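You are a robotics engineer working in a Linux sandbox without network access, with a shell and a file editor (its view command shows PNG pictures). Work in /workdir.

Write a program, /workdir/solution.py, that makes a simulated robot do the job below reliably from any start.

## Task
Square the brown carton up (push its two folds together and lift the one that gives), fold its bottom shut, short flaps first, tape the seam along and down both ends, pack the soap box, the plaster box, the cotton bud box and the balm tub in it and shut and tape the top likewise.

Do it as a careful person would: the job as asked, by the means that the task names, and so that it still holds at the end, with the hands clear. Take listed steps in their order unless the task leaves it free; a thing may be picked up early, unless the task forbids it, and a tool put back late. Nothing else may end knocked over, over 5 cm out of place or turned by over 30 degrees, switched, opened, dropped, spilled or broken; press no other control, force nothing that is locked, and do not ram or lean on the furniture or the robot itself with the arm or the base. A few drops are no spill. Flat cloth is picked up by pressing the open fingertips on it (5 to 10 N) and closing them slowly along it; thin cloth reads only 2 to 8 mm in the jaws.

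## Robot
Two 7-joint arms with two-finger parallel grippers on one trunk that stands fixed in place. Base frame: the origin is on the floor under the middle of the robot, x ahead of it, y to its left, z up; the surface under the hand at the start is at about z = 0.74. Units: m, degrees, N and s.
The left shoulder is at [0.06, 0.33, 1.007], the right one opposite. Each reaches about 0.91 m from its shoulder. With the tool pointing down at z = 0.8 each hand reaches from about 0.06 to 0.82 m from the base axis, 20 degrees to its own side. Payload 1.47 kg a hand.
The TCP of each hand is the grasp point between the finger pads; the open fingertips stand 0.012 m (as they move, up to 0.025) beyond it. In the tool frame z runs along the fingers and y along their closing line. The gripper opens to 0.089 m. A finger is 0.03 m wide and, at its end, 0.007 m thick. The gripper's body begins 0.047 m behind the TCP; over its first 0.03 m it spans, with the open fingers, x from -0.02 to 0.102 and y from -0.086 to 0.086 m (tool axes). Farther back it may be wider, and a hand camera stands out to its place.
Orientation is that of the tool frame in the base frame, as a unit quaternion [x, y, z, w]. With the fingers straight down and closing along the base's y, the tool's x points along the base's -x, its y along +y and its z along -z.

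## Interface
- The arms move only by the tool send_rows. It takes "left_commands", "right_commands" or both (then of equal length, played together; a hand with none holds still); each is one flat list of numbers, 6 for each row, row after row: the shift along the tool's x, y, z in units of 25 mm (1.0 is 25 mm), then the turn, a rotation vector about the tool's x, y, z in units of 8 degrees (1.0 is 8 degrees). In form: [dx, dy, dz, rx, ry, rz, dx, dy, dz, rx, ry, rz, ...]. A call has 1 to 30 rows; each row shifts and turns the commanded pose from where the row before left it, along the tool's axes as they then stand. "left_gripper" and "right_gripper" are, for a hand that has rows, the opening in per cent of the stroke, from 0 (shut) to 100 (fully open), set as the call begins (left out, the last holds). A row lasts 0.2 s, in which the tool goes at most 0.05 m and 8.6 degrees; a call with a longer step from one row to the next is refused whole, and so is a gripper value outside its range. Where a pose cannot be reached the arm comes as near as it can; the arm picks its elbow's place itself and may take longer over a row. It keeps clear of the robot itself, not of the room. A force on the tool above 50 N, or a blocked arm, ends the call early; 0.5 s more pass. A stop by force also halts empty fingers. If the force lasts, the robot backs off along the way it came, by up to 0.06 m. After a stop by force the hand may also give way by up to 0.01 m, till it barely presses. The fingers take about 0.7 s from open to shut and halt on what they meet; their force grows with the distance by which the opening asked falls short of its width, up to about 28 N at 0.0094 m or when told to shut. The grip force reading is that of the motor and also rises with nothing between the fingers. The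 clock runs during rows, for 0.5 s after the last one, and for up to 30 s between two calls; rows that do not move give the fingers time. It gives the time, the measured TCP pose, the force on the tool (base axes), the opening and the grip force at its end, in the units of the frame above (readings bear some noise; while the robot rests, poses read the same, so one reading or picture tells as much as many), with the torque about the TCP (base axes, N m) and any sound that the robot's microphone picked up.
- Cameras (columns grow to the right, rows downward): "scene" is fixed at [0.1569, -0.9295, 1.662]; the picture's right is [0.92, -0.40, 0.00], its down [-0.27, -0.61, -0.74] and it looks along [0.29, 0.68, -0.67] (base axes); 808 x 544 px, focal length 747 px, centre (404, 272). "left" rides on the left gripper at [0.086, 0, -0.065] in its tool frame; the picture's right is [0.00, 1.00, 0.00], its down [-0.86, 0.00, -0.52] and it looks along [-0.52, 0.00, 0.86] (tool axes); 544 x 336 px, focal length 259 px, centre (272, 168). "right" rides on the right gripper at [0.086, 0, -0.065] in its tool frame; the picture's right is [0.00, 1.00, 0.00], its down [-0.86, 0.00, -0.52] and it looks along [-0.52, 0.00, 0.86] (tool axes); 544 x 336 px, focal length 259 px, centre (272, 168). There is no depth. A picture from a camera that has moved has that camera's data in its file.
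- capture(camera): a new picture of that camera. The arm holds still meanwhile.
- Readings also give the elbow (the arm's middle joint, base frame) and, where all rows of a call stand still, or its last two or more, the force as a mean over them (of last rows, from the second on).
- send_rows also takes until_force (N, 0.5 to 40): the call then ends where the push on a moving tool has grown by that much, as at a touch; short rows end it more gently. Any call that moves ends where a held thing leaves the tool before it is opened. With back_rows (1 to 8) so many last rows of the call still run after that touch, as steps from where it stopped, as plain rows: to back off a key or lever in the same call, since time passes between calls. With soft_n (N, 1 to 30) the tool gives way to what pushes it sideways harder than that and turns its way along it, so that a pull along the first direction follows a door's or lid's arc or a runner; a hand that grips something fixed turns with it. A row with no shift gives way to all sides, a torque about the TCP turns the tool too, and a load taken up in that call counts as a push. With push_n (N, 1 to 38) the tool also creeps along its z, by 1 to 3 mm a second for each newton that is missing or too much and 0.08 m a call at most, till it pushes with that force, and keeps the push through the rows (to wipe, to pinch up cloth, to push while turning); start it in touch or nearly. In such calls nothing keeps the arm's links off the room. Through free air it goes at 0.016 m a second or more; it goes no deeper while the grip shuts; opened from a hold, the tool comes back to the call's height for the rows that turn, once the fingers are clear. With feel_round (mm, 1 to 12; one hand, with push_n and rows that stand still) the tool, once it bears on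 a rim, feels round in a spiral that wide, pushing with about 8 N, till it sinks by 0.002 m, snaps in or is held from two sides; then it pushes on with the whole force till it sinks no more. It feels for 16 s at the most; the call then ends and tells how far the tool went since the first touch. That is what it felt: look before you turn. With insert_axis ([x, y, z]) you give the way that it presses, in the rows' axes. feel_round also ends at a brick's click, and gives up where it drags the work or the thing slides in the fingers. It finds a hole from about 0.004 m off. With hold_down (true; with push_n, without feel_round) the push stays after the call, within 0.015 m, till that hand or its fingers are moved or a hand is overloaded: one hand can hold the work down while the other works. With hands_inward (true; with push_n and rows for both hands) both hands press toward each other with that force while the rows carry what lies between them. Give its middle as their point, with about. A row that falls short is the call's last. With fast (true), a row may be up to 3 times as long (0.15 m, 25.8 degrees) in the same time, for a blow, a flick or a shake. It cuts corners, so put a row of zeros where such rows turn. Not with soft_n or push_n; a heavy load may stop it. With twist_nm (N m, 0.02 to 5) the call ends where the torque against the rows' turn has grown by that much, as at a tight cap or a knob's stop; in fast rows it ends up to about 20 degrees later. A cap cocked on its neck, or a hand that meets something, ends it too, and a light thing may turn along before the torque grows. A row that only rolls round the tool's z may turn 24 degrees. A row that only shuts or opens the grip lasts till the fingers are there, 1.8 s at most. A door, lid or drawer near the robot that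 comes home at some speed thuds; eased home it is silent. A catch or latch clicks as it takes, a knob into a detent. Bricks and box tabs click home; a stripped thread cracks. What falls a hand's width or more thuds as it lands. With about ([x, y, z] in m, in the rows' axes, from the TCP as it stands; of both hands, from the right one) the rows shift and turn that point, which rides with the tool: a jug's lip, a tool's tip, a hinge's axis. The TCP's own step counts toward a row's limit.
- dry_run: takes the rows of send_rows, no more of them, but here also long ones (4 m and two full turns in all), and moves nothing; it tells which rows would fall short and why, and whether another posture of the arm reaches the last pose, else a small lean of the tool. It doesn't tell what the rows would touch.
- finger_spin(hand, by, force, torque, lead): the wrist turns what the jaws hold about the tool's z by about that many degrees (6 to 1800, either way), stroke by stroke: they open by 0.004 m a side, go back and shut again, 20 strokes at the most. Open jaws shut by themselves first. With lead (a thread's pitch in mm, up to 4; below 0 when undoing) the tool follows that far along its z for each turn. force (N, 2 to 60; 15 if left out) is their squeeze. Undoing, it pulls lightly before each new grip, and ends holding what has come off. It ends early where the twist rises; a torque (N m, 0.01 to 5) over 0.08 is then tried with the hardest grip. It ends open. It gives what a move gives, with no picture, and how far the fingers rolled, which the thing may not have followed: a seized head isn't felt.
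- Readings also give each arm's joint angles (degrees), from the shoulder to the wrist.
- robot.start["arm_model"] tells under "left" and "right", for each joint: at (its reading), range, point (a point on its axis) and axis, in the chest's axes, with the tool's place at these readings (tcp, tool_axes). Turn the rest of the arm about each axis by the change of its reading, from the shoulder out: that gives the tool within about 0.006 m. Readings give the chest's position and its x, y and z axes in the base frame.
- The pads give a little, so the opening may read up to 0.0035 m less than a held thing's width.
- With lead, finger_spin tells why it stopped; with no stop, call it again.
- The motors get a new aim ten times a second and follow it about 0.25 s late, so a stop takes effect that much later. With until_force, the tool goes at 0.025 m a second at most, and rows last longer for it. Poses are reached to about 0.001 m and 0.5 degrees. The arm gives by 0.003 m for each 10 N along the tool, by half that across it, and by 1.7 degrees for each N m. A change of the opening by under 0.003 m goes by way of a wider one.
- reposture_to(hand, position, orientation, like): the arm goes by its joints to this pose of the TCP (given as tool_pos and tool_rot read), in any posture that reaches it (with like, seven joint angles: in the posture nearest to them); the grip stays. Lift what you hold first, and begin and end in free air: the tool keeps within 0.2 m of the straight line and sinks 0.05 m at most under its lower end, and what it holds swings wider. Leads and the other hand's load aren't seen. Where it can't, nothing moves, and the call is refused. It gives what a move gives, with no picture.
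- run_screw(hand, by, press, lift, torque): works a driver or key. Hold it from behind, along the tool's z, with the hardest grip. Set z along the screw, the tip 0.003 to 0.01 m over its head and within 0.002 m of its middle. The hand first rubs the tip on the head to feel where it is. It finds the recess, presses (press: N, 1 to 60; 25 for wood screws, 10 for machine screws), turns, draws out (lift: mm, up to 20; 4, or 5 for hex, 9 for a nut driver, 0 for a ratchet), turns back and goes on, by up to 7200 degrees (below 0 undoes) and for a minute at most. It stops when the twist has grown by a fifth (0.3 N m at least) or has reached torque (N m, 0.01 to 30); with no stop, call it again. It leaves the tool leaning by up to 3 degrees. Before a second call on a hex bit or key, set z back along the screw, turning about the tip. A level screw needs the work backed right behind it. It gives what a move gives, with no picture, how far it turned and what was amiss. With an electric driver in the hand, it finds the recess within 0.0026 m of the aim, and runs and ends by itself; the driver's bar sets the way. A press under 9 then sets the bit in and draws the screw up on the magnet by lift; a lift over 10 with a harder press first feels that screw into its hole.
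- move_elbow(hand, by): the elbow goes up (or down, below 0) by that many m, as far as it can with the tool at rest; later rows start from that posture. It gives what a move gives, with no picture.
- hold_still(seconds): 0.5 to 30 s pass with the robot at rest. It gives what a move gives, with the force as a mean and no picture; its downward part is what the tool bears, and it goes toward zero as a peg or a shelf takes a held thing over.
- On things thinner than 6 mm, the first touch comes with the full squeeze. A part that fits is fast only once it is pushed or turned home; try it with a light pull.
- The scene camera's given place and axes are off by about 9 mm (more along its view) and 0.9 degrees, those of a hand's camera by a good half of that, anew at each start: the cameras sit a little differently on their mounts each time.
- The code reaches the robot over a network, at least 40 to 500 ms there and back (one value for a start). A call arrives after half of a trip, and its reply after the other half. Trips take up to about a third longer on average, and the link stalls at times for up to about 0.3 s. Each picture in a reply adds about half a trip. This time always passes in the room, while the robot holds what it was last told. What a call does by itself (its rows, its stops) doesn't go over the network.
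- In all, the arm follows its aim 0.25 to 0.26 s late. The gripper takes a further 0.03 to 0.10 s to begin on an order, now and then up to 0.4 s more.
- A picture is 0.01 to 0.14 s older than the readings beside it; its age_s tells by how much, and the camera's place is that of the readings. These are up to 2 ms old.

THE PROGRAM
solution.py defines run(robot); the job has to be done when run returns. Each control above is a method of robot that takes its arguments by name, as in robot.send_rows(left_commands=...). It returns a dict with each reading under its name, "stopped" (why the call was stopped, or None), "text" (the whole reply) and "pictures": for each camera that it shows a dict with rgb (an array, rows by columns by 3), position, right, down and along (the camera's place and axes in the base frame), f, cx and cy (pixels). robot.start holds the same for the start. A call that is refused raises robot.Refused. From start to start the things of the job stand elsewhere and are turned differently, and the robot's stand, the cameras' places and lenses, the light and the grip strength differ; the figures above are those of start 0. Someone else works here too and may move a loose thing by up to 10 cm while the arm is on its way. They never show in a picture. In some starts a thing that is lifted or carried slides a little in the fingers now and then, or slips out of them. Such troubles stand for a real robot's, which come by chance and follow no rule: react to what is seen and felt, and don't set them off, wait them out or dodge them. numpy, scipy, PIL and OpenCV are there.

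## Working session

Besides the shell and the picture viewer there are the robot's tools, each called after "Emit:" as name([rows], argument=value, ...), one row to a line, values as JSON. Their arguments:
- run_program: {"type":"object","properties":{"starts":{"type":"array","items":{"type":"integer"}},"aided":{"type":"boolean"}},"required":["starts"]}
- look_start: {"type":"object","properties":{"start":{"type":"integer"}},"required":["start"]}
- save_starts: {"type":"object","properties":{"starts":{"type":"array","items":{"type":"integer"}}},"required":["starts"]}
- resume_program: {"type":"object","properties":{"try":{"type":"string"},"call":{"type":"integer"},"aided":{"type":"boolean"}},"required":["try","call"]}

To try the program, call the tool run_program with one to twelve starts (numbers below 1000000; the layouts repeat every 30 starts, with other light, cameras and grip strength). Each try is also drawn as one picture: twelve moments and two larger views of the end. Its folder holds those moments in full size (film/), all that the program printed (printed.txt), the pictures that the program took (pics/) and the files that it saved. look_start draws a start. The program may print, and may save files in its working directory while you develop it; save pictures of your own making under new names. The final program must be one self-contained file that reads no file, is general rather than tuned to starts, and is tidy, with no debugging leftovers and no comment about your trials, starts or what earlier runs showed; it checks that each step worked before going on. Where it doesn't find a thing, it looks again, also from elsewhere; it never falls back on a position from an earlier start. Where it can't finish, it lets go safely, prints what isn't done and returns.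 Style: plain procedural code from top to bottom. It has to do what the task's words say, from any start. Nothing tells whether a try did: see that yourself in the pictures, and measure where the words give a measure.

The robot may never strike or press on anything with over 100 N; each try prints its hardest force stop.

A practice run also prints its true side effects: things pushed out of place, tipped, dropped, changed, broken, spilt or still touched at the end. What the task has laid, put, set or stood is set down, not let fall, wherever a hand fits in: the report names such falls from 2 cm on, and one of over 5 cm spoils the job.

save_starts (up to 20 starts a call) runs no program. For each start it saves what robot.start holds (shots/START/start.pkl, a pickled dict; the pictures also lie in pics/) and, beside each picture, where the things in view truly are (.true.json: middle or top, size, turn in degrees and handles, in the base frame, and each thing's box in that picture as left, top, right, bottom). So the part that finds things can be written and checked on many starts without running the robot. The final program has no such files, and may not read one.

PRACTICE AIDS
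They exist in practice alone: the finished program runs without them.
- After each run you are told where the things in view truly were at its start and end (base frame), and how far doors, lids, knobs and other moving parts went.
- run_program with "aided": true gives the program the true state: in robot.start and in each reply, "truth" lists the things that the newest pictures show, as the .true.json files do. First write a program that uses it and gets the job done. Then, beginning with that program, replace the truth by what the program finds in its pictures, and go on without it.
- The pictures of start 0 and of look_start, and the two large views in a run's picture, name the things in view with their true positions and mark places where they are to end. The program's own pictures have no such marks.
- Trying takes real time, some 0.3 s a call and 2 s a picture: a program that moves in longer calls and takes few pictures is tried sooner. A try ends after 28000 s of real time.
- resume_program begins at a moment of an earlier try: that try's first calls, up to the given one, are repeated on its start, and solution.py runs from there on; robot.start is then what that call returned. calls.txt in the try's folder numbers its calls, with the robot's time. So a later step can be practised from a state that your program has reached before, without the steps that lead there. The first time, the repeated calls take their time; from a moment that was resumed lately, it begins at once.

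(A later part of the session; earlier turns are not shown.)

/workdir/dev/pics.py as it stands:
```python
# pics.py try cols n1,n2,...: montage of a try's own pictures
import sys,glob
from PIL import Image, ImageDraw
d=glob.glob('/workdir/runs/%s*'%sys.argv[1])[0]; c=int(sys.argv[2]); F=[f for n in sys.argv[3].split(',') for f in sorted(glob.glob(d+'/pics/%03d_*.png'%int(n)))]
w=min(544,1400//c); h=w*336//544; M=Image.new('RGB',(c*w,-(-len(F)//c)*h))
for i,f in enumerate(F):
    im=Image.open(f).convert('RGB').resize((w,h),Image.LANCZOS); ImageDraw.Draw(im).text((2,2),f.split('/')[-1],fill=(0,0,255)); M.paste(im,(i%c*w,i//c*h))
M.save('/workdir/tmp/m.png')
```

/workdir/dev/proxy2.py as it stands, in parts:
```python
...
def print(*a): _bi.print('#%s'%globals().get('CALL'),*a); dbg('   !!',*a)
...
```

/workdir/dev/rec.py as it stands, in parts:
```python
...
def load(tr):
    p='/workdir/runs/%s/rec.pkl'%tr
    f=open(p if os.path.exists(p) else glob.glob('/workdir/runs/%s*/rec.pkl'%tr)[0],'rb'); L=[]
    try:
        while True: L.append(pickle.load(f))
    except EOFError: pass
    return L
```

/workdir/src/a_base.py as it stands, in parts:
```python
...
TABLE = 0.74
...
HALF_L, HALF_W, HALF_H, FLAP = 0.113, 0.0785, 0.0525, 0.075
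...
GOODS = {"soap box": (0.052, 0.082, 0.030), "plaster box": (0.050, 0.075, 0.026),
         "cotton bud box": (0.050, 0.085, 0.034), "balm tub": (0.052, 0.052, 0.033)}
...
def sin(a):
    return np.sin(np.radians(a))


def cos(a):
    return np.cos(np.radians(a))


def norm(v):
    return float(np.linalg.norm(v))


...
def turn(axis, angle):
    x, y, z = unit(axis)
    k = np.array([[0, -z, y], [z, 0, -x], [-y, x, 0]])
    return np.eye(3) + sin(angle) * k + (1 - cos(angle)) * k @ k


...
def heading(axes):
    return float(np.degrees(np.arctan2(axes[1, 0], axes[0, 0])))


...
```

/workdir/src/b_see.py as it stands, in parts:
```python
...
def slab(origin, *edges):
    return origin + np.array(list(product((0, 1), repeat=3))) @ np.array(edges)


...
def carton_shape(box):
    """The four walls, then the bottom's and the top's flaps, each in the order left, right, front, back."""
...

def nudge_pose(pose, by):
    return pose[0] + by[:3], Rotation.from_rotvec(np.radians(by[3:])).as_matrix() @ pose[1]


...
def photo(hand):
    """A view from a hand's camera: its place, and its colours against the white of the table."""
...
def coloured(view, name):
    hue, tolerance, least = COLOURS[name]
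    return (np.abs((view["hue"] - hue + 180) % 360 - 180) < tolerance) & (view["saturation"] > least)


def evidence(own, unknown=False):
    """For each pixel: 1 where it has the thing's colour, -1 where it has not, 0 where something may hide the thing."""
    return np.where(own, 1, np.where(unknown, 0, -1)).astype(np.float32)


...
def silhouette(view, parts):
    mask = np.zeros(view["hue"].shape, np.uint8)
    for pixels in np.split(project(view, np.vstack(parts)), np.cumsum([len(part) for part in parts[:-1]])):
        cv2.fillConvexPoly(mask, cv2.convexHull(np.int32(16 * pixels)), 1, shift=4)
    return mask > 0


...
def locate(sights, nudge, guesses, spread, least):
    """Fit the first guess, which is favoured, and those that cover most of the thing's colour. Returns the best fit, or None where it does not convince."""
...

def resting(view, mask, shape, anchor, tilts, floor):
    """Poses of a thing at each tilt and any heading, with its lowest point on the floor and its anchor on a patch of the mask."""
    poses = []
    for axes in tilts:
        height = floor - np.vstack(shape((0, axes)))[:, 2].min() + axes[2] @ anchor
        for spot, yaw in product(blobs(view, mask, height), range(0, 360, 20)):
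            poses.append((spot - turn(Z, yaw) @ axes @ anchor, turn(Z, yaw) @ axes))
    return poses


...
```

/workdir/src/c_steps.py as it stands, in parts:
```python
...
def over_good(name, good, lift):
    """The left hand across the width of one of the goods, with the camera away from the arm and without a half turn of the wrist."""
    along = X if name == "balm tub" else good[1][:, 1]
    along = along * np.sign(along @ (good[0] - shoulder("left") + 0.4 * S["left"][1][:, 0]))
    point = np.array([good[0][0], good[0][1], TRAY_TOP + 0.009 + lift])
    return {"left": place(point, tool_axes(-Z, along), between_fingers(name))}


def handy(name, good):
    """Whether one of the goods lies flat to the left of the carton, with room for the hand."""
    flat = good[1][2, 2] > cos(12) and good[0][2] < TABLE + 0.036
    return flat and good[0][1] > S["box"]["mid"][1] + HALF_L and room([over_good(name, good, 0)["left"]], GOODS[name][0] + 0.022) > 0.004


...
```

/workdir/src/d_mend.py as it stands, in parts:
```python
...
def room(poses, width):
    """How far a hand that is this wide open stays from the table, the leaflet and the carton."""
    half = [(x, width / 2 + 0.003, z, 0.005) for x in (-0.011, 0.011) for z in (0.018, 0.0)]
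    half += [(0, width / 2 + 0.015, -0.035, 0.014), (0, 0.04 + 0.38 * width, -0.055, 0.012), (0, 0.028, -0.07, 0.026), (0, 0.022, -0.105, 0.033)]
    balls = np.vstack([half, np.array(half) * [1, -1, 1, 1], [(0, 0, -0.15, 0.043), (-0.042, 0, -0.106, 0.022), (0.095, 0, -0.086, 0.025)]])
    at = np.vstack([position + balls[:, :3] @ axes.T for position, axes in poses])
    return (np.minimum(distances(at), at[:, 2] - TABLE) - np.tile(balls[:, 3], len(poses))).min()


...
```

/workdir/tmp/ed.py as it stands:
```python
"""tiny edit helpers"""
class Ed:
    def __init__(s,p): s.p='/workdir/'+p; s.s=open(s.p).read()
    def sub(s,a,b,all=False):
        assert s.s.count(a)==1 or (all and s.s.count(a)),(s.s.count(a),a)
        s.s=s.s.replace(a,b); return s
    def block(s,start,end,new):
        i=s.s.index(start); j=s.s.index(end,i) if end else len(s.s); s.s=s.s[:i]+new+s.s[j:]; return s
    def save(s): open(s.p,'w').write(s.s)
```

```bash
cd /workdir && python - <<'E'
import glob,json,re,numpy as np
for d in sorted(glob.glob('shots/*')):
    T={}
    for f in glob.glob(d+'/pics/*.true.json'):
        j=json.load(open(f)); j=j if isinstance(j,list) else j.get('things',j)
        for t in j: T[t['name']]=t
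    if 'leaflet' in T:
        c=T['brown carton']['centre']; l=T['leaflet']; print(d,c[:2],np.round(np.array(l['centre'][:2])-c[:2],3),l['yaw'])
E
cat dev/fake.py | head -60; grep -n -A12 "def room" dev/kin*.py | cut -c1-260
```

```text
shots/1 [0.371, -0.055] [ 0.334 -0.072] -95.0
shots/10 [0.371, -0.005] [ 0.347 -0.07 ] -81.0
shots/17 [0.471, 0.045] [ 0.366 -0.059] -98.0
shots/20 [0.571, -0.055] [ 0.305 -0.063] -100.0
shots/26 [0.371, -0.055] [ 0.349 -0.067] -89.0
shots/28 [0.421, -0.005] [ 0.29  -0.067] -88.0
shots/29 [0.521, -0.005] [ 0.329 -0.049] -74.0
shots/3 [0.371, -0.055] [ 0.365 -0.072] -97.0
shots/8 [0.421, -0.055] [ 0.292 -0.072] -87.0
# fake.py cx cy [thr]: run the steps on a kinematic stand-in, print reach and clearance trouble
import sys,traceback; sys.path.insert(0,'/workdir/dev')
import kin as K, numpy as np
from scipy.spatial.transform import Rotation as Rot
A=np.array
G={'__name__':'sol'}; exec(compile(open('/workdir/src/a_base.py').read(),'a','exec'),G); exec(compile(open('/workdir/src/b_see.py').read(),'b','exec'),G); exec(compile(open('/workdir/src/c_steps.py').read()+open('/workdir/src/d_mend.py').read(),'c','exec'),G)
class Fake:
    class Refused(Exception): pass
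    def __init__(s,c,thr):
        s.start=dict(K._d); s.q={h:A(K._d[h+'_joint angles']) for h in ('left','right')}; s.w={h:.089 for h in s.q}
        s.cmd={h:(A(K._d[h+'_tool_pos']),Rot.from_quat(K._d[h+'_tool_rot']).as_matrix()) for h in s.q}
        s.obs={k:v for k,v in K.room(c).items() if k in('cab','basket','shelf','leaflet','stand')}; s.thr=thr; s.bad={}; s.t=0; s.calls=0
    def where(s):
        fr=[f for f in traceback.extract_stack() if f.filename=='c' and f.name not in('run','<lambda>','shut_and_tape','attempt')]
        return '>'.join('%s:%d'%(f.name,f.lineno) for f in fr[:1])+' '+G['S'].get('box',{}).get('stance','')[:2]
    def check(s,hands):
        m={}
        for h in hands:
            for n,d in K.clear(h,s.q[h],s.w[h],s.obs).items(): m[h[0]+n]=d*1000-s.thr
            mg=K.margin([s.q[h]]); m[h[0]+'J%d'%(mg.argmin()+1)]=mg.min()-6
            m[h[0]+'sing']=K.smin(h,s.q[h])*1000-45
        m['arms']=K.between(s.q['left'],s.q['right'],s.w['left'],s.w['right'])*1000-s.thr
        for n,d in m.items():
            if d<0: b=s.bad.setdefault(s.where(),{}); b[n]=min(b.get(n,99),int(d+(6 if 'J' in n else 45 if 'sing' in n else s.thr)))
    def reply(s,text=''):
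        r={'stopped':None,'text':text}; s.calls+=1
        for h,side in (('left',1),('right',-1)):
            r.update({h+'_tool_pos':s.cmd[h][0],h+'_tool_rot':Rot.from_matrix(s.cmd[h][1]).as_quat(),h+'_joint angles':s.q[h],h+'_moment':np.zeros(3),
                      h+'_width':max(s.w[h],.022) if h=='right' else s.w[h]+.006,h+'_contact_force':A([0,12*side,12.])})
        return r
    def send_rows(s,**kw):
        hands=[h for h in s.q if h+'_commands' in kw]; rows={h:np.reshape(kw[h+'_commands'],(-1,6)) for h in hands}
        for h in hands:
            if h+'_gripper' in kw: s.w[h]=kw[h+'_gripper']*.00089
            assert len(rows[h])<=30 and np.linalg.norm(rows[h][:,:3],axis=1).max()<=2 and np.linalg.norm(rows[h][:,3:],axis=1).max()<=1.07,s.where()
        n=len(rows[hands[0]]); s.t+=.2*n+.5
        for i in range(n):
            for h in hands:
                p,R=s.cmd[h]; r=rows[h][i]; s.cmd[h]=(p+R@r[:3]*.025,R@Rot.from_rotvec(np.radians(r[3:]*8)).as_matrix())
                s.q[h]=K.track(h,s.q[h],[s.cmd[h]],1)[-1]
                e=np.linalg.norm(K.fk(h,s.q[h])[0]-s.cmd[h][0])
                if e>.004: s.bad.setdefault(s.where(),{})[h[0]+'REACH']=int(e*1000)
            if i%2 or i==n-1: s.check(hands)
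        return s.reply()
    def reposture_to(s,hand,position,orientation,like):
        s.cmd[hand]=(A(position),Rot.from_quat(orientation).as_matrix()); q0=s.q[hand]; q1=K.ik(hand,s.cmd[hand],like)[0]; s.t+=3
        for k in np.linspace(0,1,7)[1:]:
            s.q[hand]=q0+(q1-q0)*k; s.check([hand])
            z=K.hand_sph(K.fk(hand,s.q[hand]),s.w[hand]); z=(z[:,2]-z[:,3]).min()
            if z<.9: b=s.bad.setdefault(s.where(),{}); b[hand[0]+'lowswing']=min(b.get(hand[0]+'lowswing',9999),int(z*1000))
        return s.reply()
    def hold_still(s,seconds): s.t+=seconds; return s.reply()
def setup(c,goods=None,gun=(.06,-.41,5)):
    S=G['S']; X,Y,Z=np.eye(3); turn=G['turn']
    def see_carton(hands=None,*a,**k): S['views']=[0]; return S['box']
    def flat(*a): return dict(mid=A([c[0],c[1]-.075,.745]),u=Y,v=X,angle=2.,stance='lying',bottom=np.zeros(4),top=np.zeros(4))
    def see_held(*a,**k):
        tau=99; Gm=np.column_stack([[K.cd(tau),0,K.sd(tau)],[0,-1,0],[K.sd(tau),0,-K.cd(tau)]]); S['held']=(A([0,0,.0245])-Gm@G['GUN_GRIP'],Gm); return True
    def good_in(view,name,floor=.746,tilts=None):
        if tilts: return None
135:def room(c):
136-    cx,cy=c; I=np.eye(3); lean=RY(36)
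137-    return {'table':(A([cx+.165,cy-.06,.64]),I,A([.345,.62,.1])),'cab':(A([cx-.756,cy+.8,.89]),I,A([.3,.305,.11])),'basket':(A([cx-.656,cy+.8,1.05]),I,A([.16,.23,.06])),
138-      'shelf':(A([cx+.39,cy-.735,1.45]),I,A([.2,.5,.19])),'leaflet':(A([cx+.195+.0965,cy-.05,.8725]),lean,A([.003,.26,.164])),
139-      'goods':(A([cx+.015,cy+.31,.76]),I,A([.12,.12,.02])),'gun':(A([cx+.035,cy-.41,.769]),I,A([.18,.07,.029])),'stand':(A([-.1,0,.64]),I,A([.27,.45,.1]))}
140-def hand_sph(pose,w):
141-    t=tipz(w); L=[]
142-    for s in (-1,1):
143-        L+=[(x,s*(w/2+.003),z,.006) for x in (-.01,.01) for z in (t-.005,t-.025)]+[(0,s*(w/2+.015),t-.06,.014),(0,s*(.04+w*.38),-.047-w*.2,.012),(0,s*.028,-.07,.026),(0,s*.022,-.105,.033)]
144-    L+=[(0,0,-.15,.043),(-.042,0,-.106,.022),(.095,0,-.086,.023),(.055,0,-.115,.015)]
145-    L=A(L); return np.c_[L[:,:3]@pose[1].T+pose[0],L[:,3]]
146-def body(h,q,w):
147-    S=arm_spheres(h,q); return S,hand_sph(fk(h,q),w)
```

```bash
cd /workdir && python dev/pics.py 072_start211 3 007,016,213,217,222,224,228,230,243
```

```text
(no output)
```

View /workdir/tmp/m.png

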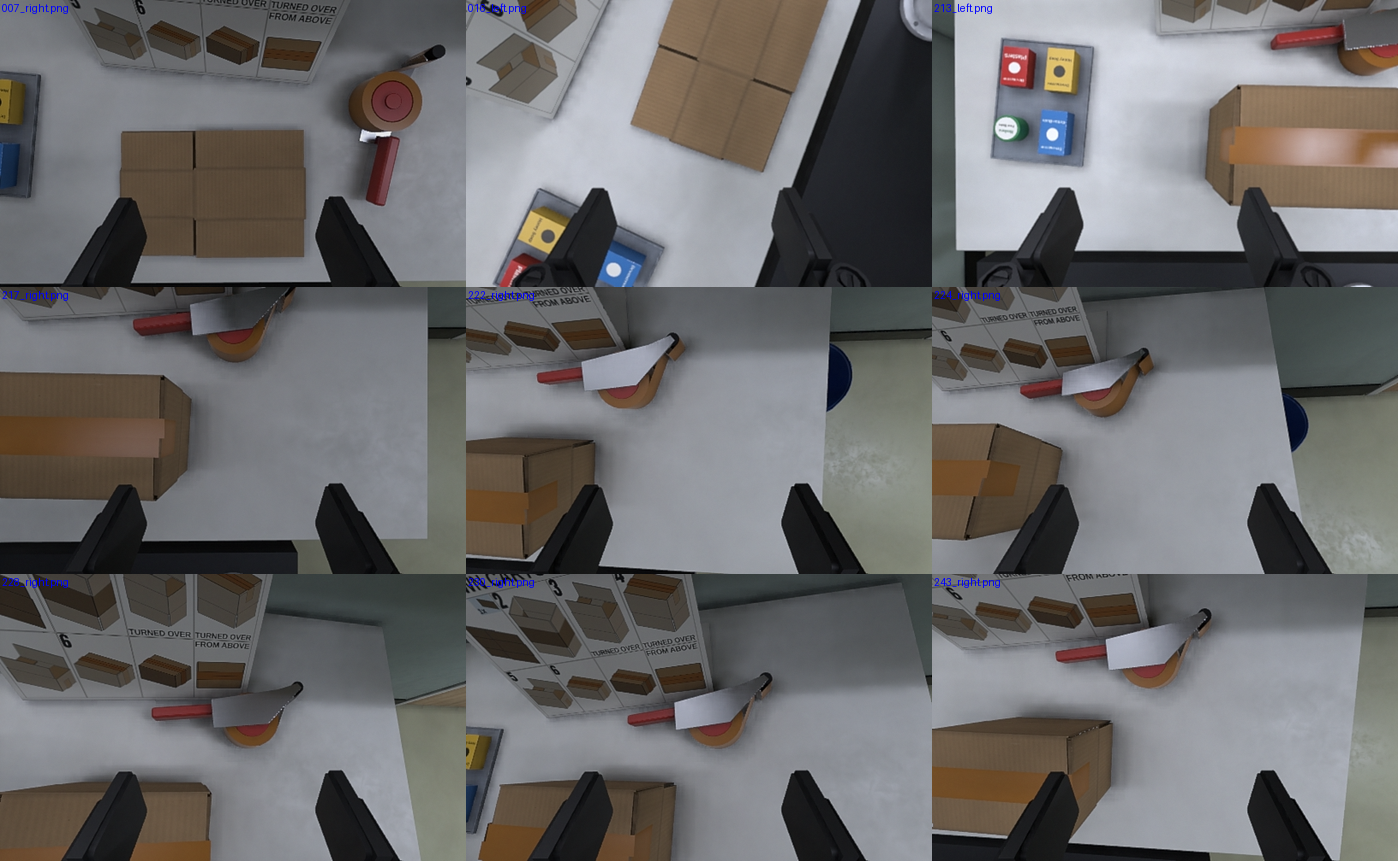

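```bash
cd /workdir && sed -n 76,228p src/b_see.py
```

```text
# ---------------------------------------------------------------- pictures

def photo(hand):
    """A view from a hand's camera: its place, and its colours against the white of the table."""
    picture = S["robot"].capture(camera=hand)["pictures"][hand]
    light = np.log(cv2.GaussianBlur(picture["rgb"].astype(np.float32), (0, 0), 0.7) + 4)
    tint, bright = light[..., ::2] - light[..., 1:2], light.mean(2)
    tint -= S["white"].setdefault(hand, np.median(tint[bright > np.percentile(bright, 60)], 0))
    shade = np.percentile(bright, 90) - bright
    return {"hand": hand, "position": np.array(picture["position"]), "axes": np.column_stack([picture["right"], picture["down"], picture["along"]]),
            "f": picture["f"], "centre": np.array([picture["cx"], picture["cy"]]) - 0.5, "tint": tint,
            "hue": np.degrees(np.arctan2(tint[..., 1], tint[..., 0])), "saturation": np.linalg.norm(tint, axis=2),
            "shade": shade, "black": (shade > 0.95) & (np.linalg.norm(tint, axis=2) < 0.2)}


def coloured(view, name):
    hue, tolerance, least = COLOURS[name]
    return (np.abs((view["hue"] - hue + 180) % 360 - 180) < tolerance) & (view["saturation"] > least)


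def evidence(own, unknown=False):
    """For each pixel: 1 where it has the thing's colour, -1 where it has not, 0 where something may hide the thing."""
    return np.where(own, 1, np.where(unknown, 0, -1)).astype(np.float32)


def camera(view):
    """A view's true place and axes, with the error of the camera's mount taken out."""
    offset, axes = nudge_pose((0, np.eye(3)), S["mount"][view["hand"]])
    return view["position"] + view["axes"] @ offset, view["axes"] @ axes


def project(view, points):
    position, axes = camera(view)
    local = (points - position) @ axes
    return view["centre"] + view["f"] * local[:, :2] / np.maximum(local[:, 2:], 0.02)


def blobs(view, mask, height):
    """Where the largest patches of a mask lie in the room, if they are at this height."""
    position, axes = camera(view)
    _, _, stats, middles = cv2.connectedComponentsWithStats(mask.astype(np.uint8))
    rays = [axes @ [*(middles[k] - view["centre"]) / view["f"], 1] for k in 1 + np.argsort(-stats[1:, 4])[:4] if stats[k, 4] > 25]
    return [position + ray * (height - position[2]) / ray[2] for ray in rays if ray[2] < -0.2]


def silhouette(view, parts):
    mask = np.zeros(view["hue"].shape, np.uint8)
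    for pixels in np.split(project(view, np.vstack(parts)), np.cumsum([len(part) for part in parts[:-1]])):
        cv2.fillConvexPoly(mask, cv2.convexHull(np.int32(16 * pixels)), 1, shift=4)
    return mask > 0


def outline(view, parts):
    """Points on a shape's outline in a view, as weights of the shape's corners, and the outline's normals there."""
    corners = np.vstack(parts)
    pixels, firsts = project(view, corners), np.cumsum([0] + [len(part) for part in parts])
    hulls = [a + cv2.convexHull(np.float32(pixels[a:b]), returnPoints=False)[:, 0] for a, b in zip(firsts, firsts[1:])]
    a, b = np.concatenate(hulls), np.concatenate([np.roll(hull, -1) for hull in hulls])
    length = np.linalg.norm(pixels[b] - pixels[a], axis=1) + 1e-9
    normals = (pixels[b] - pixels[a])[:, ::-1] * [1, -1] / length[:, None]
    counts = np.minimum(np.ceil(length / 5), 120).astype(int)
    edge = np.repeat(np.arange(len(a)), counts)
    share = np.concatenate([(np.arange(count) + 0.5) / count for count in counts])[:, None]
    weights = np.eye(len(corners))[a[edge]] * (1 - share) + np.eye(len(corners))[b[edge]] * share
    at = project(view, weights @ corners)
    keep = (length[edge] > 1.5) & np.all((at > 3) & (at < 2 * view["centre"] - 3), 1)
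    for step in (0.3, 3.0):
        beyond = (at + step * normals[edge]) @ normals.T - (pixels[a] * normals).sum(1)
        keep &= np.maximum.reduceat(beyond, np.cumsum([0] + [len(hull) for hull in hulls[:-1]]), axis=1).min(1) > 0
    return weights[keep], normals[edge][keep]


def edges(field, at, normals, reach):
    """How far along each normal the thing's colour ends (NaN: nowhere near), and whether the place is in plain sight."""
    steps = np.arange(-reach - 3, reach + 4)
    grid = np.float32(at[:, None] + steps[:, None] * normals[:, None])
    windows = np.lib.stride_tricks.sliding_window_view(cv2.remap(field, grid[..., 0], grid[..., 1], cv2.INTER_LINEAR), 7, 1)
    inside, outside = windows[..., :3].mean(2), windows[..., 4:].mean(2)
    score = np.where((inside > 0.6) & (outside < -0.6), inside - outside - 0.5 * np.abs(steps[3:-3]) / reach, 0)
    best, rows = score.argmax(1), np.arange(len(at))
    offsets = np.where(score[rows, best] > 0, steps[3:-3][best] + windows[rows, best, 1:6].sum(1) / 2, np.nan)
    return offsets, (windows[:, reach] != 0).all(1)


def fit(sights, nudge, guess, spread):
    """Nudge a guess, by about the spread, till its outlines lie on the edges that the pictures show.

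    A sight is a view, the evidence in it and a function that gives the shape for a guess.
    Returns the fitted guess and its merit: the points of the outline that agree, times their share of those in plain sight."""
    spread, moved = np.array(spread, float), np.zeros(len(spread))

    def misses(moved):
        state = nudge(guess, moved * spread)
        return np.concatenate([((project(view, weights @ np.vstack(shape(state))) - target) * normals).sum(1)
                               for view, shape, weights, normals, target in marks] + [np.zeros(0)])

    for reach in (24, 14, 8, 5, 4, 4):
        marks, plain, state = [], 0, nudge(guess, moved * spread)
        for view, field, shape in sights:
            weights, normals = outline(view, shape(state))
            if len(weights):
                at = project(view, weights @ np.vstack(shape(state)))
                offsets, visible = edges(field, at, normals, reach)
                found = np.isfinite(offsets)
                marks.append((view, shape, weights[found], normals[found], (at + offsets[:, None] * normals)[found]))
                plain += (found | visible).sum()
        miss, step = misses(moved), np.zeros(len(spread))
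        slopes = np.column_stack([misses(moved + 0.01 * d) - miss for d in np.eye(len(spread))]) / 0.01
        for _ in range(6):
            weighted = slopes.T / (reach ** 2 + 9 * (miss + slopes @ step) ** 2)
            step = -np.linalg.solve(weighted @ slopes + np.eye(len(spread)), weighted @ miss + moved)
        moved += step
    agree = int((np.abs(misses(moved)) < 2).sum())
    return nudge(guess, moved * spread), agree ** 2 / max(plain, 1)


def locate(sights, nudge, guesses, spread, least):
    """Fit the first guess, which is favoured, and those that cover most of the thing's colour. Returns the best fit, or None where it does not convince."""
    if not guesses:
        return None
    ranked = sorted(guesses[1:], key=lambda guess: -sum(field[silhouette(view, shape(guess))].sum() for view, field, shape in sights))
    fits = [fit(sights, nudge, guess, spread) for guess in guesses[:1] + ranked[:8]]
    best = np.argmax([merit * (1.08 if k == 0 else 1) for k, (_, merit) in enumerate(fits)])
    found, merit = fit(sights, nudge, fits[best][0], spread)
    S['q']=round(merit)
    return found if merit >= least else None


# ---------------------------------------------------------------- finding things

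def carton_sights(views):
    return [(view, evidence(coloured(view, "card"), np.any([view["black"]] + [coloured(view, name) for name in GOODS], 0)), carton_shape)
            for view in views]


def carton_in(views, boxes, least, reach=0.12):
    """The carton as one of the boxes, shifted by up to the reach."""
    steps = np.arange(-reach, reach + 0.001, 0.03)
    guesses = [nudge_box(box, np.r_[x, y, yaw, np.zeros(5)]) for box, x, y, yaw in product(boxes, steps, steps, (-25, 0, 25))]
    return locate(carton_sights(views), nudge_box, boxes + guesses, [0.02, 0.02, 10, 5, 4, 4, 4, 4], least * len(views))


def see_carton(hands, others=()):
    """Look at the carton. The others are further ways that it may be by now."""
    views = [photo(hand) for hand in hands]
    box = carton_in(views, [S["box"]] + [nudge_box({**S["box"], **other}, np.zeros(8)) for other in others], 27)
    if box is None:
        raise Trouble("the carton is not where it should be")
    S["box"], S["views"] = box, views
    return box
```

```bash
cd /workdir && cat > dev/leaf.py <<'E'
# leaf.py: helpers to load a try's own pictures as views
import sys,glob,json,cv2,numpy as np
from PIL import Image
A=np.array
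G={'__name__':'sol'}; exec(compile(''.join(open('/workdir/src/'+f).read() for f in ('a_base.py','b_see.py','c_steps.py','d_mend.py')),'sol','exec'),G)
S=G['S']; X,Y,Z=np.eye(3); turn=G['turn']
def raw(f):
    j=json.load(open(f[:-4]+'.json')); j={k:(A(v) if isinstance(v,list) else v) for k,v in j.items()}; j['rgb']=A(Image.open(f).convert('RGB')); return j
E
python - <<'E'
exec(open('/workdir/dev/leaf.py').read())
out=[]
for n,c,yaw in (('runs/072_start211/pics/230_right.png',(0.705,-0.127),-95),('runs/072_start211/pics/228_right.png',(0.705,-0.127),-95)):
    v=raw(n); R=turn(Z,yaw+90); foot=A([*c,.74])-0.0965*R[:,0]; slope=R@A([np.sin(np.radians(36)),0,np.cos(np.radians(36))])
    a,b=np.meshgrid(np.arange(.25,-.25,-.001),np.arange(.35,-.05,-.001))
    P=foot+a[...,None]*R[:,1]+b[...,None]*slope-v['position']
    u=v['cx']+v['f']*(P@v['right'])/(P@v['along']); w=v['cy']+v['f']*(P@v['down'])/(P@v['along'])
    im=cv2.remap(v['rgb'],u.astype('f4'),w.astype('f4'),cv2.INTER_CUBIC); im=np.clip(im*1.8,0,255).astype('u1')
    for k in range(0,500,50): im[::4,k]=(0,0,255)
    for k in range(0,400,50): im[k,::4]=(0,0,255)
    out.append(im)
Image.fromarray(np.hstack(out)).resize((1400,560)).save('tmp/m.png')
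E
```

```text
(no output)
```

View /workdir/tmp/m.png

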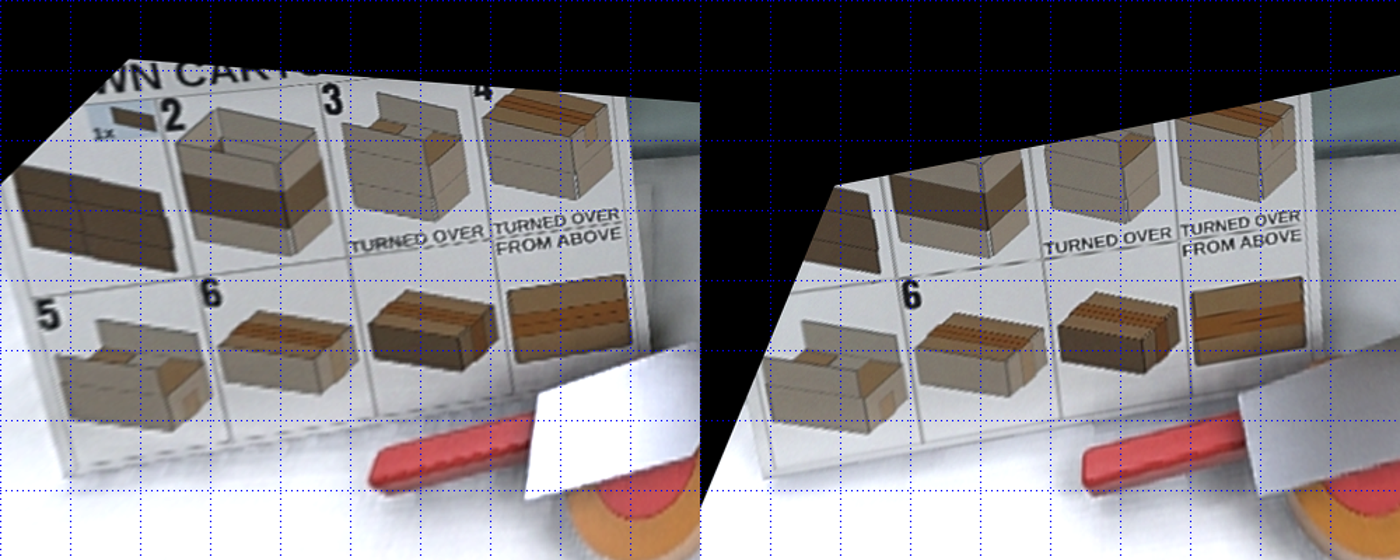

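```bash
cd /workdir && python - <<'E'
exec(open('/workdir/dev/leaf.py').read())
out=[]
L=[]
for f in sorted(glob.glob('shots/*/pics/*.true.json')):
    j=json.load(open(f)); j=j if isinstance(j,list) else j.get('things',j)
    for t in j:
        if t['name']=='leaflet': L.append((f.replace('.true.json','.png'),t['centre'][:2],t['yaw'])); print(f,t.get('box'))
for n,c,yaw in L[:6]:
    v=raw(n); R=turn(Z,yaw+90); foot=A([*c,.74])-0.0965*R[:,0]; slope=R@A([np.sin(np.radians(36)),0,np.cos(np.radians(36))])
    a,b=np.meshgrid(np.arange(.25,-.25,-.001),np.arange(.35,-.05,-.001))
    P=foot+a[...,None]*R[:,1]+b[...,None]*slope-v['position']
    u=v['cx']+v['f']*(P@v['right'])/(P@v['along']); w=v['cy']+v['f']*(P@v['down'])/(P@v['along'])
    im=cv2.remap(v['rgb'],u.astype('f4'),w.astype('f4'),cv2.INTER_CUBIC); im=np.clip(im*1.3,0,255).astype('u1')
    for k in range(0,500,50): im[::4,k]=(0,0,255)
    for k in range(0,400,50): im[k,::4]=(0,0,255)
    out.append(im)
Image.fromarray(np.vstack([np.hstack(out[:3]),np.hstack(out[3:6])])).save('tmp/m.png')
E
```

```text
shots/1/pics/000_left.true.json [0, 190, 171, 336]
shots/1/pics/000_right.true.json [96, 178, 396, 336]
shots/1/pics/000_scene.true.json [336, 0, 695, 292]
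shots/10/pics/000_left.true.json [0, 181, 110, 336]
shots/10/pics/000_right.true.json [23, 155, 402, 336]
shots/10/pics/000_scene.true.json [430, 0, 808, 418]
shots/17/pics/000_left.true.json [0, 251, 209, 336]
shots/17/pics/000_right.true.json [159, 233, 388, 336]
shots/17/pics/000_scene.true.json [370, 0, 675, 146]
shots/20/pics/000_left.true.json [0, 259, 208, 336]
shots/20/pics/000_right.true.json [137, 226, 394, 336]
shots/20/pics/000_scene.true.json [85, 4, 319, 286]
shots/26/pics/000_left.true.json [0, 174, 131, 336]
shots/26/pics/000_right.true.json [85, 181, 396, 336]
shots/26/pics/000_scene.true.json [454, 126, 720, 428]
shots/28/pics/000_left.true.json [0, 196, 109, 336]
shots/28/pics/000_right.true.json [33, 181, 372, 336]
shots/28/pics/000_scene.true.json [511, 117, 808, 469]
shots/29/pics/000_left.true.json [20, 238, 230, 336]
shots/29/pics/000_right.true.json [155, 218, 400, 336]
shots/29/pics/000_scene.true.json [234, 0, 445, 244]
shots/3/pics/000_left.true.json [0, 150, 137, 336]
shots/3/pics/000_right.true.json [120, 200, 397, 336]
shots/3/pics/000_scene.true.json [144, 0, 434, 206]
shots/8/pics/000_left.true.json [0, 189, 159, 336]
shots/8/pics/000_right.true.json [145, 205, 383, 336]
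shots/8/pics/000_scene.true.json [254, 0, 472, 236]
```

View /workdir/tmp/m.png

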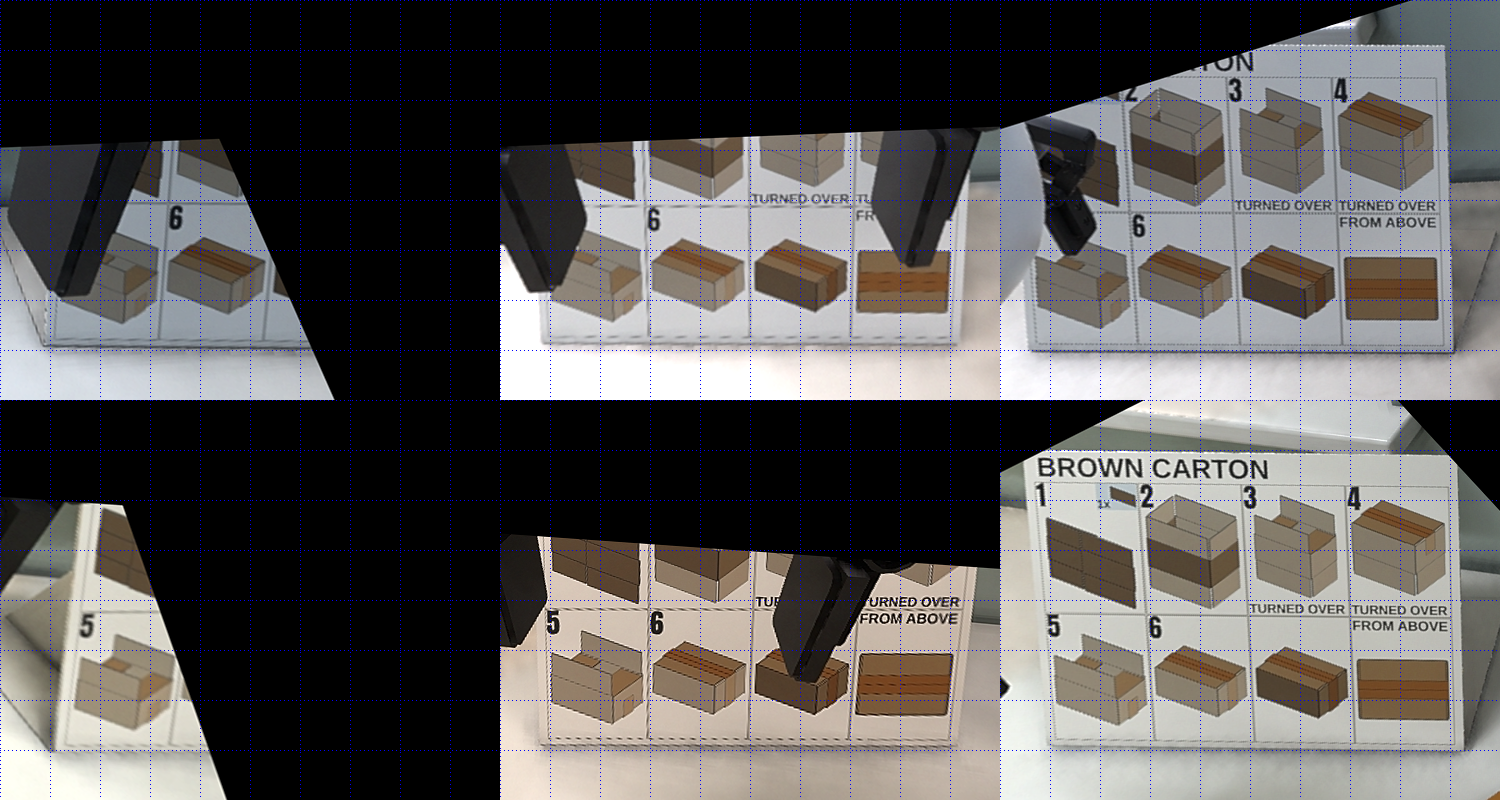

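```bash
cd /workdir && sed -n 56,60p src/b_see.py && grep -n 'leaflet' src/*.py && python - <<'E'
import sys; sys.path.insert(0,'/workdir/tmp')
from ed import Ed
Ed('src/b_see.py').sub('''def nudge_pose(pose, by):''','''def drawings(leaflet):
    """The two rows of brown drawings on the leaflet, whose axes stand in the middle of its foot with x up its face."""
    hexagon = np.column_stack([cos(np.arange(0, 360, 60)), sin(np.arange(0, 360, 60)), np.zeros(6)])
    return [leaflet[0] + ([up, aside, 0] + hexagon * [half, 0.052, 0]) @ leaflet[1].T
            for (up, half), aside in product(((0.069, 0.038), (0.2, 0.055)), (-0.153, -0.051, 0.051, 0.153))]


def board(leaflet, half):
    """The room that the leaflet takes up, to half a width on each side."""
    return leaflet[0] + slab(-half * Y, 0.33 * X, 2 * half * Y, -0.15 * Z) @ leaflet[1].T


def nudge_pose(pose, by):''').sub('''def resting(view, mask''','''def leaflet_in(view, foot):
    """The leaflet, a little behind the place of this foot."""
    hidden = view["black"] | silhouette(view, carton_shape(S["box"]))
    guesses = [(foot + [x, y, 0], turn(Z, yaw) @ LEANING) for x, y, yaw in product(np.arange(0, 0.14, 0.02), (0, -0.04, 0.04), range(-24, 25, 8))]
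    return locate([(view, evidence(coloured(view, "card") & ~hidden, hidden), drawings)], nudge_pose, guesses, [0.02, 0.02, 0.001, 0.1, 0.1, 6], 30)


def resting(view, mask''').save()
E
sed -n 1,30p dev/gunset.py | cut -c1-220
```

```text
def nudge_pose(pose, by):
    return pose[0] + by[:3], Rotation.from_rotvec(np.radians(by[3:])).as_matrix() @ pose[1]


def upper_end(box):
src/c_steps.py:39:            S.update(leaflet=np.array([x + 0.185, y - 0.05, TABLE]), shelf=np.array([x + 0.19, y - 0.235, 1.245]))
src/c_steps.py:400:    aside, low = min(0.16, S["leaflet"][0] - 0.045 - box["mid"][0]), TABLE + 0.05 - box["mid"][2] - HALF_H
src/d_mend.py:88:    """How far each of the points is from the leaflet and the carton."""
src/d_mend.py:89:    leaflet = points - S["leaflet"]
src/d_mend.py:90:    gaps = [np.maximum(leaflet @ [-cos(36), 0, sin(36)], np.abs(leaflet[:, 1]) - 0.27)]
src/d_mend.py:98:    """How far a hand that is this wide open stays from the table, the leaflet and the carton."""
src/d_mend.py:203:    free = np.array([S["leaflet"][0] - 0.155, home[0][1] - 0.03, TABLE + GUN_HALF])
# gunset.py: collect the pairs of looks at a stray gun -> tmp/gunset.pkl
import sys,glob,pickle,os; sys.path.insert(0,'/workdir/dev')
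from rec import load
import numpy as np
out=[];seen=set()
for p in sorted(glob.glob('/workdir/runs/*/log.txt')):
    s=open(p).read()
    if 'find_stray' not in s: continue
    tr=p.split('/')[-2]; L=load(tr); pair=[]; first={}; last=None
    for i,e in enumerate(L[1:],1):
        if isinstance(e[2],tuple): continue
        g=[t for t in e[2].get('truth',[]) if t['name']=='red tape gun']
        if e[0]!='capture': continue
        cam=e[1]['camera']; pic=e[2]['pictures'][cam]; first.setdefault(cam,pic); fr=[f[0] for f in e[3]]
        if 'find_stray' in fr and cam=='right' and 'fetch_gun' in fr:
            pair.append((pic,g))
            if len(pair)==2:
                key=hash(pair[0][0]['rgb'].tobytes())
                if key not in seen: out.append(dict(tr=tr,i=i,pics=[x[0] for x in pair],true=(pair[1][1] or pair[0][1] or [None])[0],first=first['right'],S=e[4]))
                seen.add(key); pair=[]
pickle.dump(out,open('/workdir/tmp/gunset.pkl','wb')); print(len(out))
```

```bash
cd /workdir && python - <<'E'
import sys; sys.path.insert(0,'/workdir/tmp')
from ed import Ed
Ed('src/b_see.py').sub('''def drawings(leaflet):
    """The two rows of brown drawings on the leaflet, whose axes stand in the middle of its foot with x up its face."""
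''','''def leaning(foot, yaw):
    """The pose of the leaflet that stands behind the carton: in the middle of its foot, with x up its face."""
    return foot, turn(Z, yaw) @ turn(Y, -54)


def drawings(leaflet):
    """The two rows of brown drawings on the leaflet."""
''').sub('''def leaflet_in(view, foot):
    """The leaflet, a little behind the place of this foot."""
''','''def leaflet_in(view):
''').sub('''(foot + [x, y, 0], turn(Z, yaw) @ LEANING)''','''leaning(S["back"] + [x, y, 0], yaw)''').save()
Ed('src/c_steps.py').sub('''S.update(leaflet=np.array([x + 0.185, y - 0.05, TABLE]), shelf=np.array([x + 0.19, y - 0.235, 1.245]))
''','''S.update(back=np.array([x + 0.185, y - 0.05, TABLE]), shelf=np.array([x + 0.19, y - 0.235, 1.245]))
            S["leaflet"] = board(leaning(S["back"], 0), 0.27)
''').sub('''S["leaflet"][0] - 0.045''','''S["back"][0] - 0.045''').sub('''    return flat and good[0][1] > S["box"]["mid"][1] + HALF_L and room([over_good(name, good, 0)["left"]], GOODS[name][0] + 0.022) > 0.004
''','''    spare = room([over_good(name, good, lift)["left"] for lift in (0, 0.03, 0.06)], GOODS[name][0] + 0.022)
    return flat and good[0][1] > S["box"]["mid"][1] + HALF_L and spare > 0.004
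''').save()
Ed('src/d_mend.py').sub('''    leaflet = points - S["leaflet"]
    gaps = [np.maximum(leaflet @ [-cos(36), 0, sin(36)], np.abs(leaflet[:, 1]) - 0.27)]
    for part in carton_shape(S["box"]):
''','''    gaps = []
    for part in carton_shape(S["box"]) + [S["leaflet"]]:
''').sub('''S["leaflet"][0] - 0.155''','''S["back"][0] - 0.155''').sub('''    balls = np.vstack([half, np.array(half) * [1, -1, 1, 1], [(0, 0, -0.15, 0.043), (-0.042, 0, -0.106, 0.022), (0.095, 0, -0.086, 0.025)]])
''','''    middle = [(0, 0, -0.15, 0.043), (-0.042, 0, -0.106, 0.022), (0.055, 0, -0.115, 0.015), (0.095, 0, -0.086, 0.025)]
    balls = np.vstack([half, np.array(half) * [1, -1, 1, 1], middle])
''').save()
E
cat dev/guntest.py | cut -c1-240; cat dev/rec.py | head -30 | cut -c1-200; sed -n 398,412p src/c_steps.py
```

```text
# guntest.py [indices]: fit the stray gun in recorded pairs
import sys,pickle,time; import numpy as np
exec(compile(open('/workdir/src/a_base.py').read()+open('/workdir/src/b_see.py').read(),'see','exec'),globals())
D=pickle.load(open('/workdir/tmp/gunset.pkl','rb'))
class R:
    def capture(s,camera): return {'pictures':{camera:s.p}}
def views_of(d):
    S.update(d['S']); S['robot']=r=R(); S['white']={}; r.p=d['first']; photo('right'); V=[]
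    for p in d['pics']: r.p=p; V.append({**photo('right'),'rgb':p['rgb']})
    return V
tilts=[turn(Y,p)@turn(X,r) for p,r in product((0,25,50,-20),range(0,360,45))]
def find(d):
    V=views_of(d); return V,gun_in(V,[g for v,f in product(V,(TABLE,S['box']['mid'][2]+HALF_H)) for g in gun_guesses(v,tilts,f)])
def one(k):
    d=D[k]; t=d['true']; t0=time.time(); V,g=find(d)
    s='%d %s #%d true %s q%s'%(k,d['tr'],d['i'],t and '%s y%d t%d'%(np.int32(np.array(t['centre'])*1e3),t['yaw'],t['tilt']),S.get('q'))
    if g: s+=' FOUND '+('%.0fmm y%d t%d'%(1e3*norm(g[0]-t['centre']),heading(g[1]),np.degrees(np.arccos(g[1][2,2]))) if t else str(np.int32(g[0]*1e3)))
    return s+' %.0fs'%(time.time()-t0)
if __name__=='__main__':
    from multiprocessing import Pool
    for s in Pool(2).imap(one,[int(x) for x in sys.argv[1].split(',')] if len(sys.argv)>1 else range(len(D))): print(s,flush=True)
import pickle,glob,os
def load(tr):
    p='/workdir/runs/%s/rec.pkl'%tr
    f=open(p if os.path.exists(p) else glob.glob('/workdir/runs/%s*/rec.pkl'%tr)[0],'rb'); L=[]
    try:
        while True: L.append(pickle.load(f))
    except EOFError: pass
    return L

def bring_gun(box):
    """Carry the gun to the carton's left end: low and behind the carton, or over it where there is no room."""
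    aside, low = min(0.16, S["back"][0] - 0.045 - box["mid"][0]), TABLE + 0.05 - box["mid"][2] - HALF_H
    if aside > 0.135:
        way = [(0.17, low, 50, aside), (-0.10, low, 45, aside), (-0.175, low, 62, aside - 0.02), (-0.175, -0.06, 76, 0.06)]
    else:
        way = [(0.22, 0.03, 45, 0.09), (0.03, 0.03, 42, 0.08), (-0.16, 0.03, 50, 0.08), (-0.16, -0.02, 72, 0.03)]
    for station in way + [(-0.15, -0.06, 86, 0)]:
        advance("right", gun_at(box, *station)["right"], step=0.03, spin=5)
    check_seat()
    advance("right", gun_at(box, -0.15, -0.06, 86)["right"], rows=3)


def tape_seam():
```

```bash
cd /workdir && cat > dev/leafset.py <<'E'
# leafset.py: collect recorded looks that show the leaflet -> tmp/leafset.pkl
import sys,glob,pickle; sys.path.insert(0,'/workdir/dev')
from rec import load
import numpy as np
out=[]
for p in sorted(glob.glob('/workdir/runs/06[5-9]*/rec.pkl')+glob.glob('/workdir/runs/07*/rec.pkl')):
    tr=p.split('/')[-2]; L=load(tr); first={}; best=[]
    for i,e in enumerate(L[1:],1):
        if isinstance(e[2],tuple) or e[0]!='capture': continue
        cam=e[1]['camera']; pic=e[2]['pictures'][cam]; first.setdefault(cam,pic)
        g=[t for t in e[2].get('truth',[]) if t['name']=='leaflet']
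        if not g or 'shelf' not in e[4] or e[4]['shelf'][0]>1.5: continue
        c=np.array(g[0]['centre'])+[-.03,0,-.04]-pic['position']; off=c@pic['along']/np.linalg.norm(c)
        if off>.88 and pic['position'][2]>1.08: best.append((off,dict(tr=tr,i=i,cam=cam,pic=pic,true=g[0],first=first[cam],S=e[4],fr=[f[0] for f in e[3]])))
    out+=[b[1] for b in sorted(best,key=lambda b:-b[0])[:2]]
pickle.dump(out,open('/workdir/tmp/leafset.pkl','wb')); print(len(out))
E
python dev/leafset.py && cat > dev/leaftest.py <<'E'
import sys,pickle,time; import numpy as np
exec(compile(open('/workdir/src/a_base.py').read()+open('/workdir/src/b_see.py').read(),'see','exec'),globals())
D=pickle.load(open('/workdir/tmp/leafset.pkl','rb'))
class R:
    def capture(s,camera): return {'pictures':{camera:s.p}}
for k,d in enumerate(D):
    S.update(d['S']); S['robot']=r=R(); S['white']={}; r.p=d['first']; photo(d['cam']); r.p=d['pic']; v=photo(d['cam'])
    S['back']=S['shelf']+[-.005,.185,.74-1.245]; t=d['true']; t0=time.time(); g=leaflet_in(v)
    foot=np.array(t['centre'])-turn(Z,t['yaw']+90)@X*.0965
    print(k,d['tr'],d['i'],d['fr'][-2:],'q',S['q'],g and (np.int32(1e3*(g[0]-foot))[:2],round(heading(g[1])-t['yaw']-90)),'%.1fs'%(time.time()-t0))
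E
python dev/leaftest.py
```

```text
0
```

```bash
cd /workdir && ls runs/*/rec.pkl | wc -l; ls runs/*/rec.pkl | tail -3; python - <<'E'
import sys; sys.path.insert(0,'/workdir/dev')
from rec import load
import numpy as np
L=load('071_start197')
for i,e in enumerate(L[1:],1):
    if isinstance(e[2],tuple) or e[0]!='capture': continue
    g=[t for t in e[2].get('truth',[]) if t['name']=='leaflet']
    cam=e[1]['camera']; pic=e[2]['pictures'][cam]
    if g and i<260:
        c=np.array(g[0]['centre'])+[-.03,0,-.04]-pic['position']
        print(i,cam,list(e[4]),round(c@pic['along']/np.linalg.norm(c),2),pic['position'][2])
E
grep -n "mount" dev/proxy2.py | cut -c1-200
```

```text
145
runs/071_start202/rec.pkl
runs/071_start203/rec.pkl
runs/071_start204/rec.pkl
53:            keep={k:S[k] for k in ('box','held','work','mount','home') if k in S}
87:_wrap('calibrate',lambda r,*a:_box(r)+' '+' '.join(_f(m[:3],1000)+'/'+_f(m[3:],10) for m in S['mount'].values()))
```

```bash
cd /workdir && python - <<'E'
import sys; sys.path.insert(0,'/workdir/tmp')
from ed import Ed
Ed('dev/leafset.py').sub("if not g or 'shelf' not in e[4] or e[4]['shelf'][0]>1.5: continue","if not g or 'box' not in e[4]: continue\n        if c0 is None: c0=e[4]['box']['mid']+[0,.075,0]").sub("first={}; best=[]","first={}; best=[]; c0=None").sub("S=e[4],","S=e[4],c=c0,").sub("off>.88","off>.85").save()
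Ed('dev/leaftest.py').sub("S['back']=S['shelf']+[-.005,.185,.74-1.245]","S['back']=np.array([d['c'][0]+.185,d['c'][1]-.05,.74])").save()
E
python dev/leafset.py; python dev/leaftest.py
```

```text
3
0 069_start188 233 ['find_stray', 'look_twice'] q 19 None 0.3s
1 069_start188 86 ['approach_carton', 'see_carton'] q 14 None 0.4s
2 070_start188 86 ['approach_carton', 'see_carton'] q 14 None 0.3s
```

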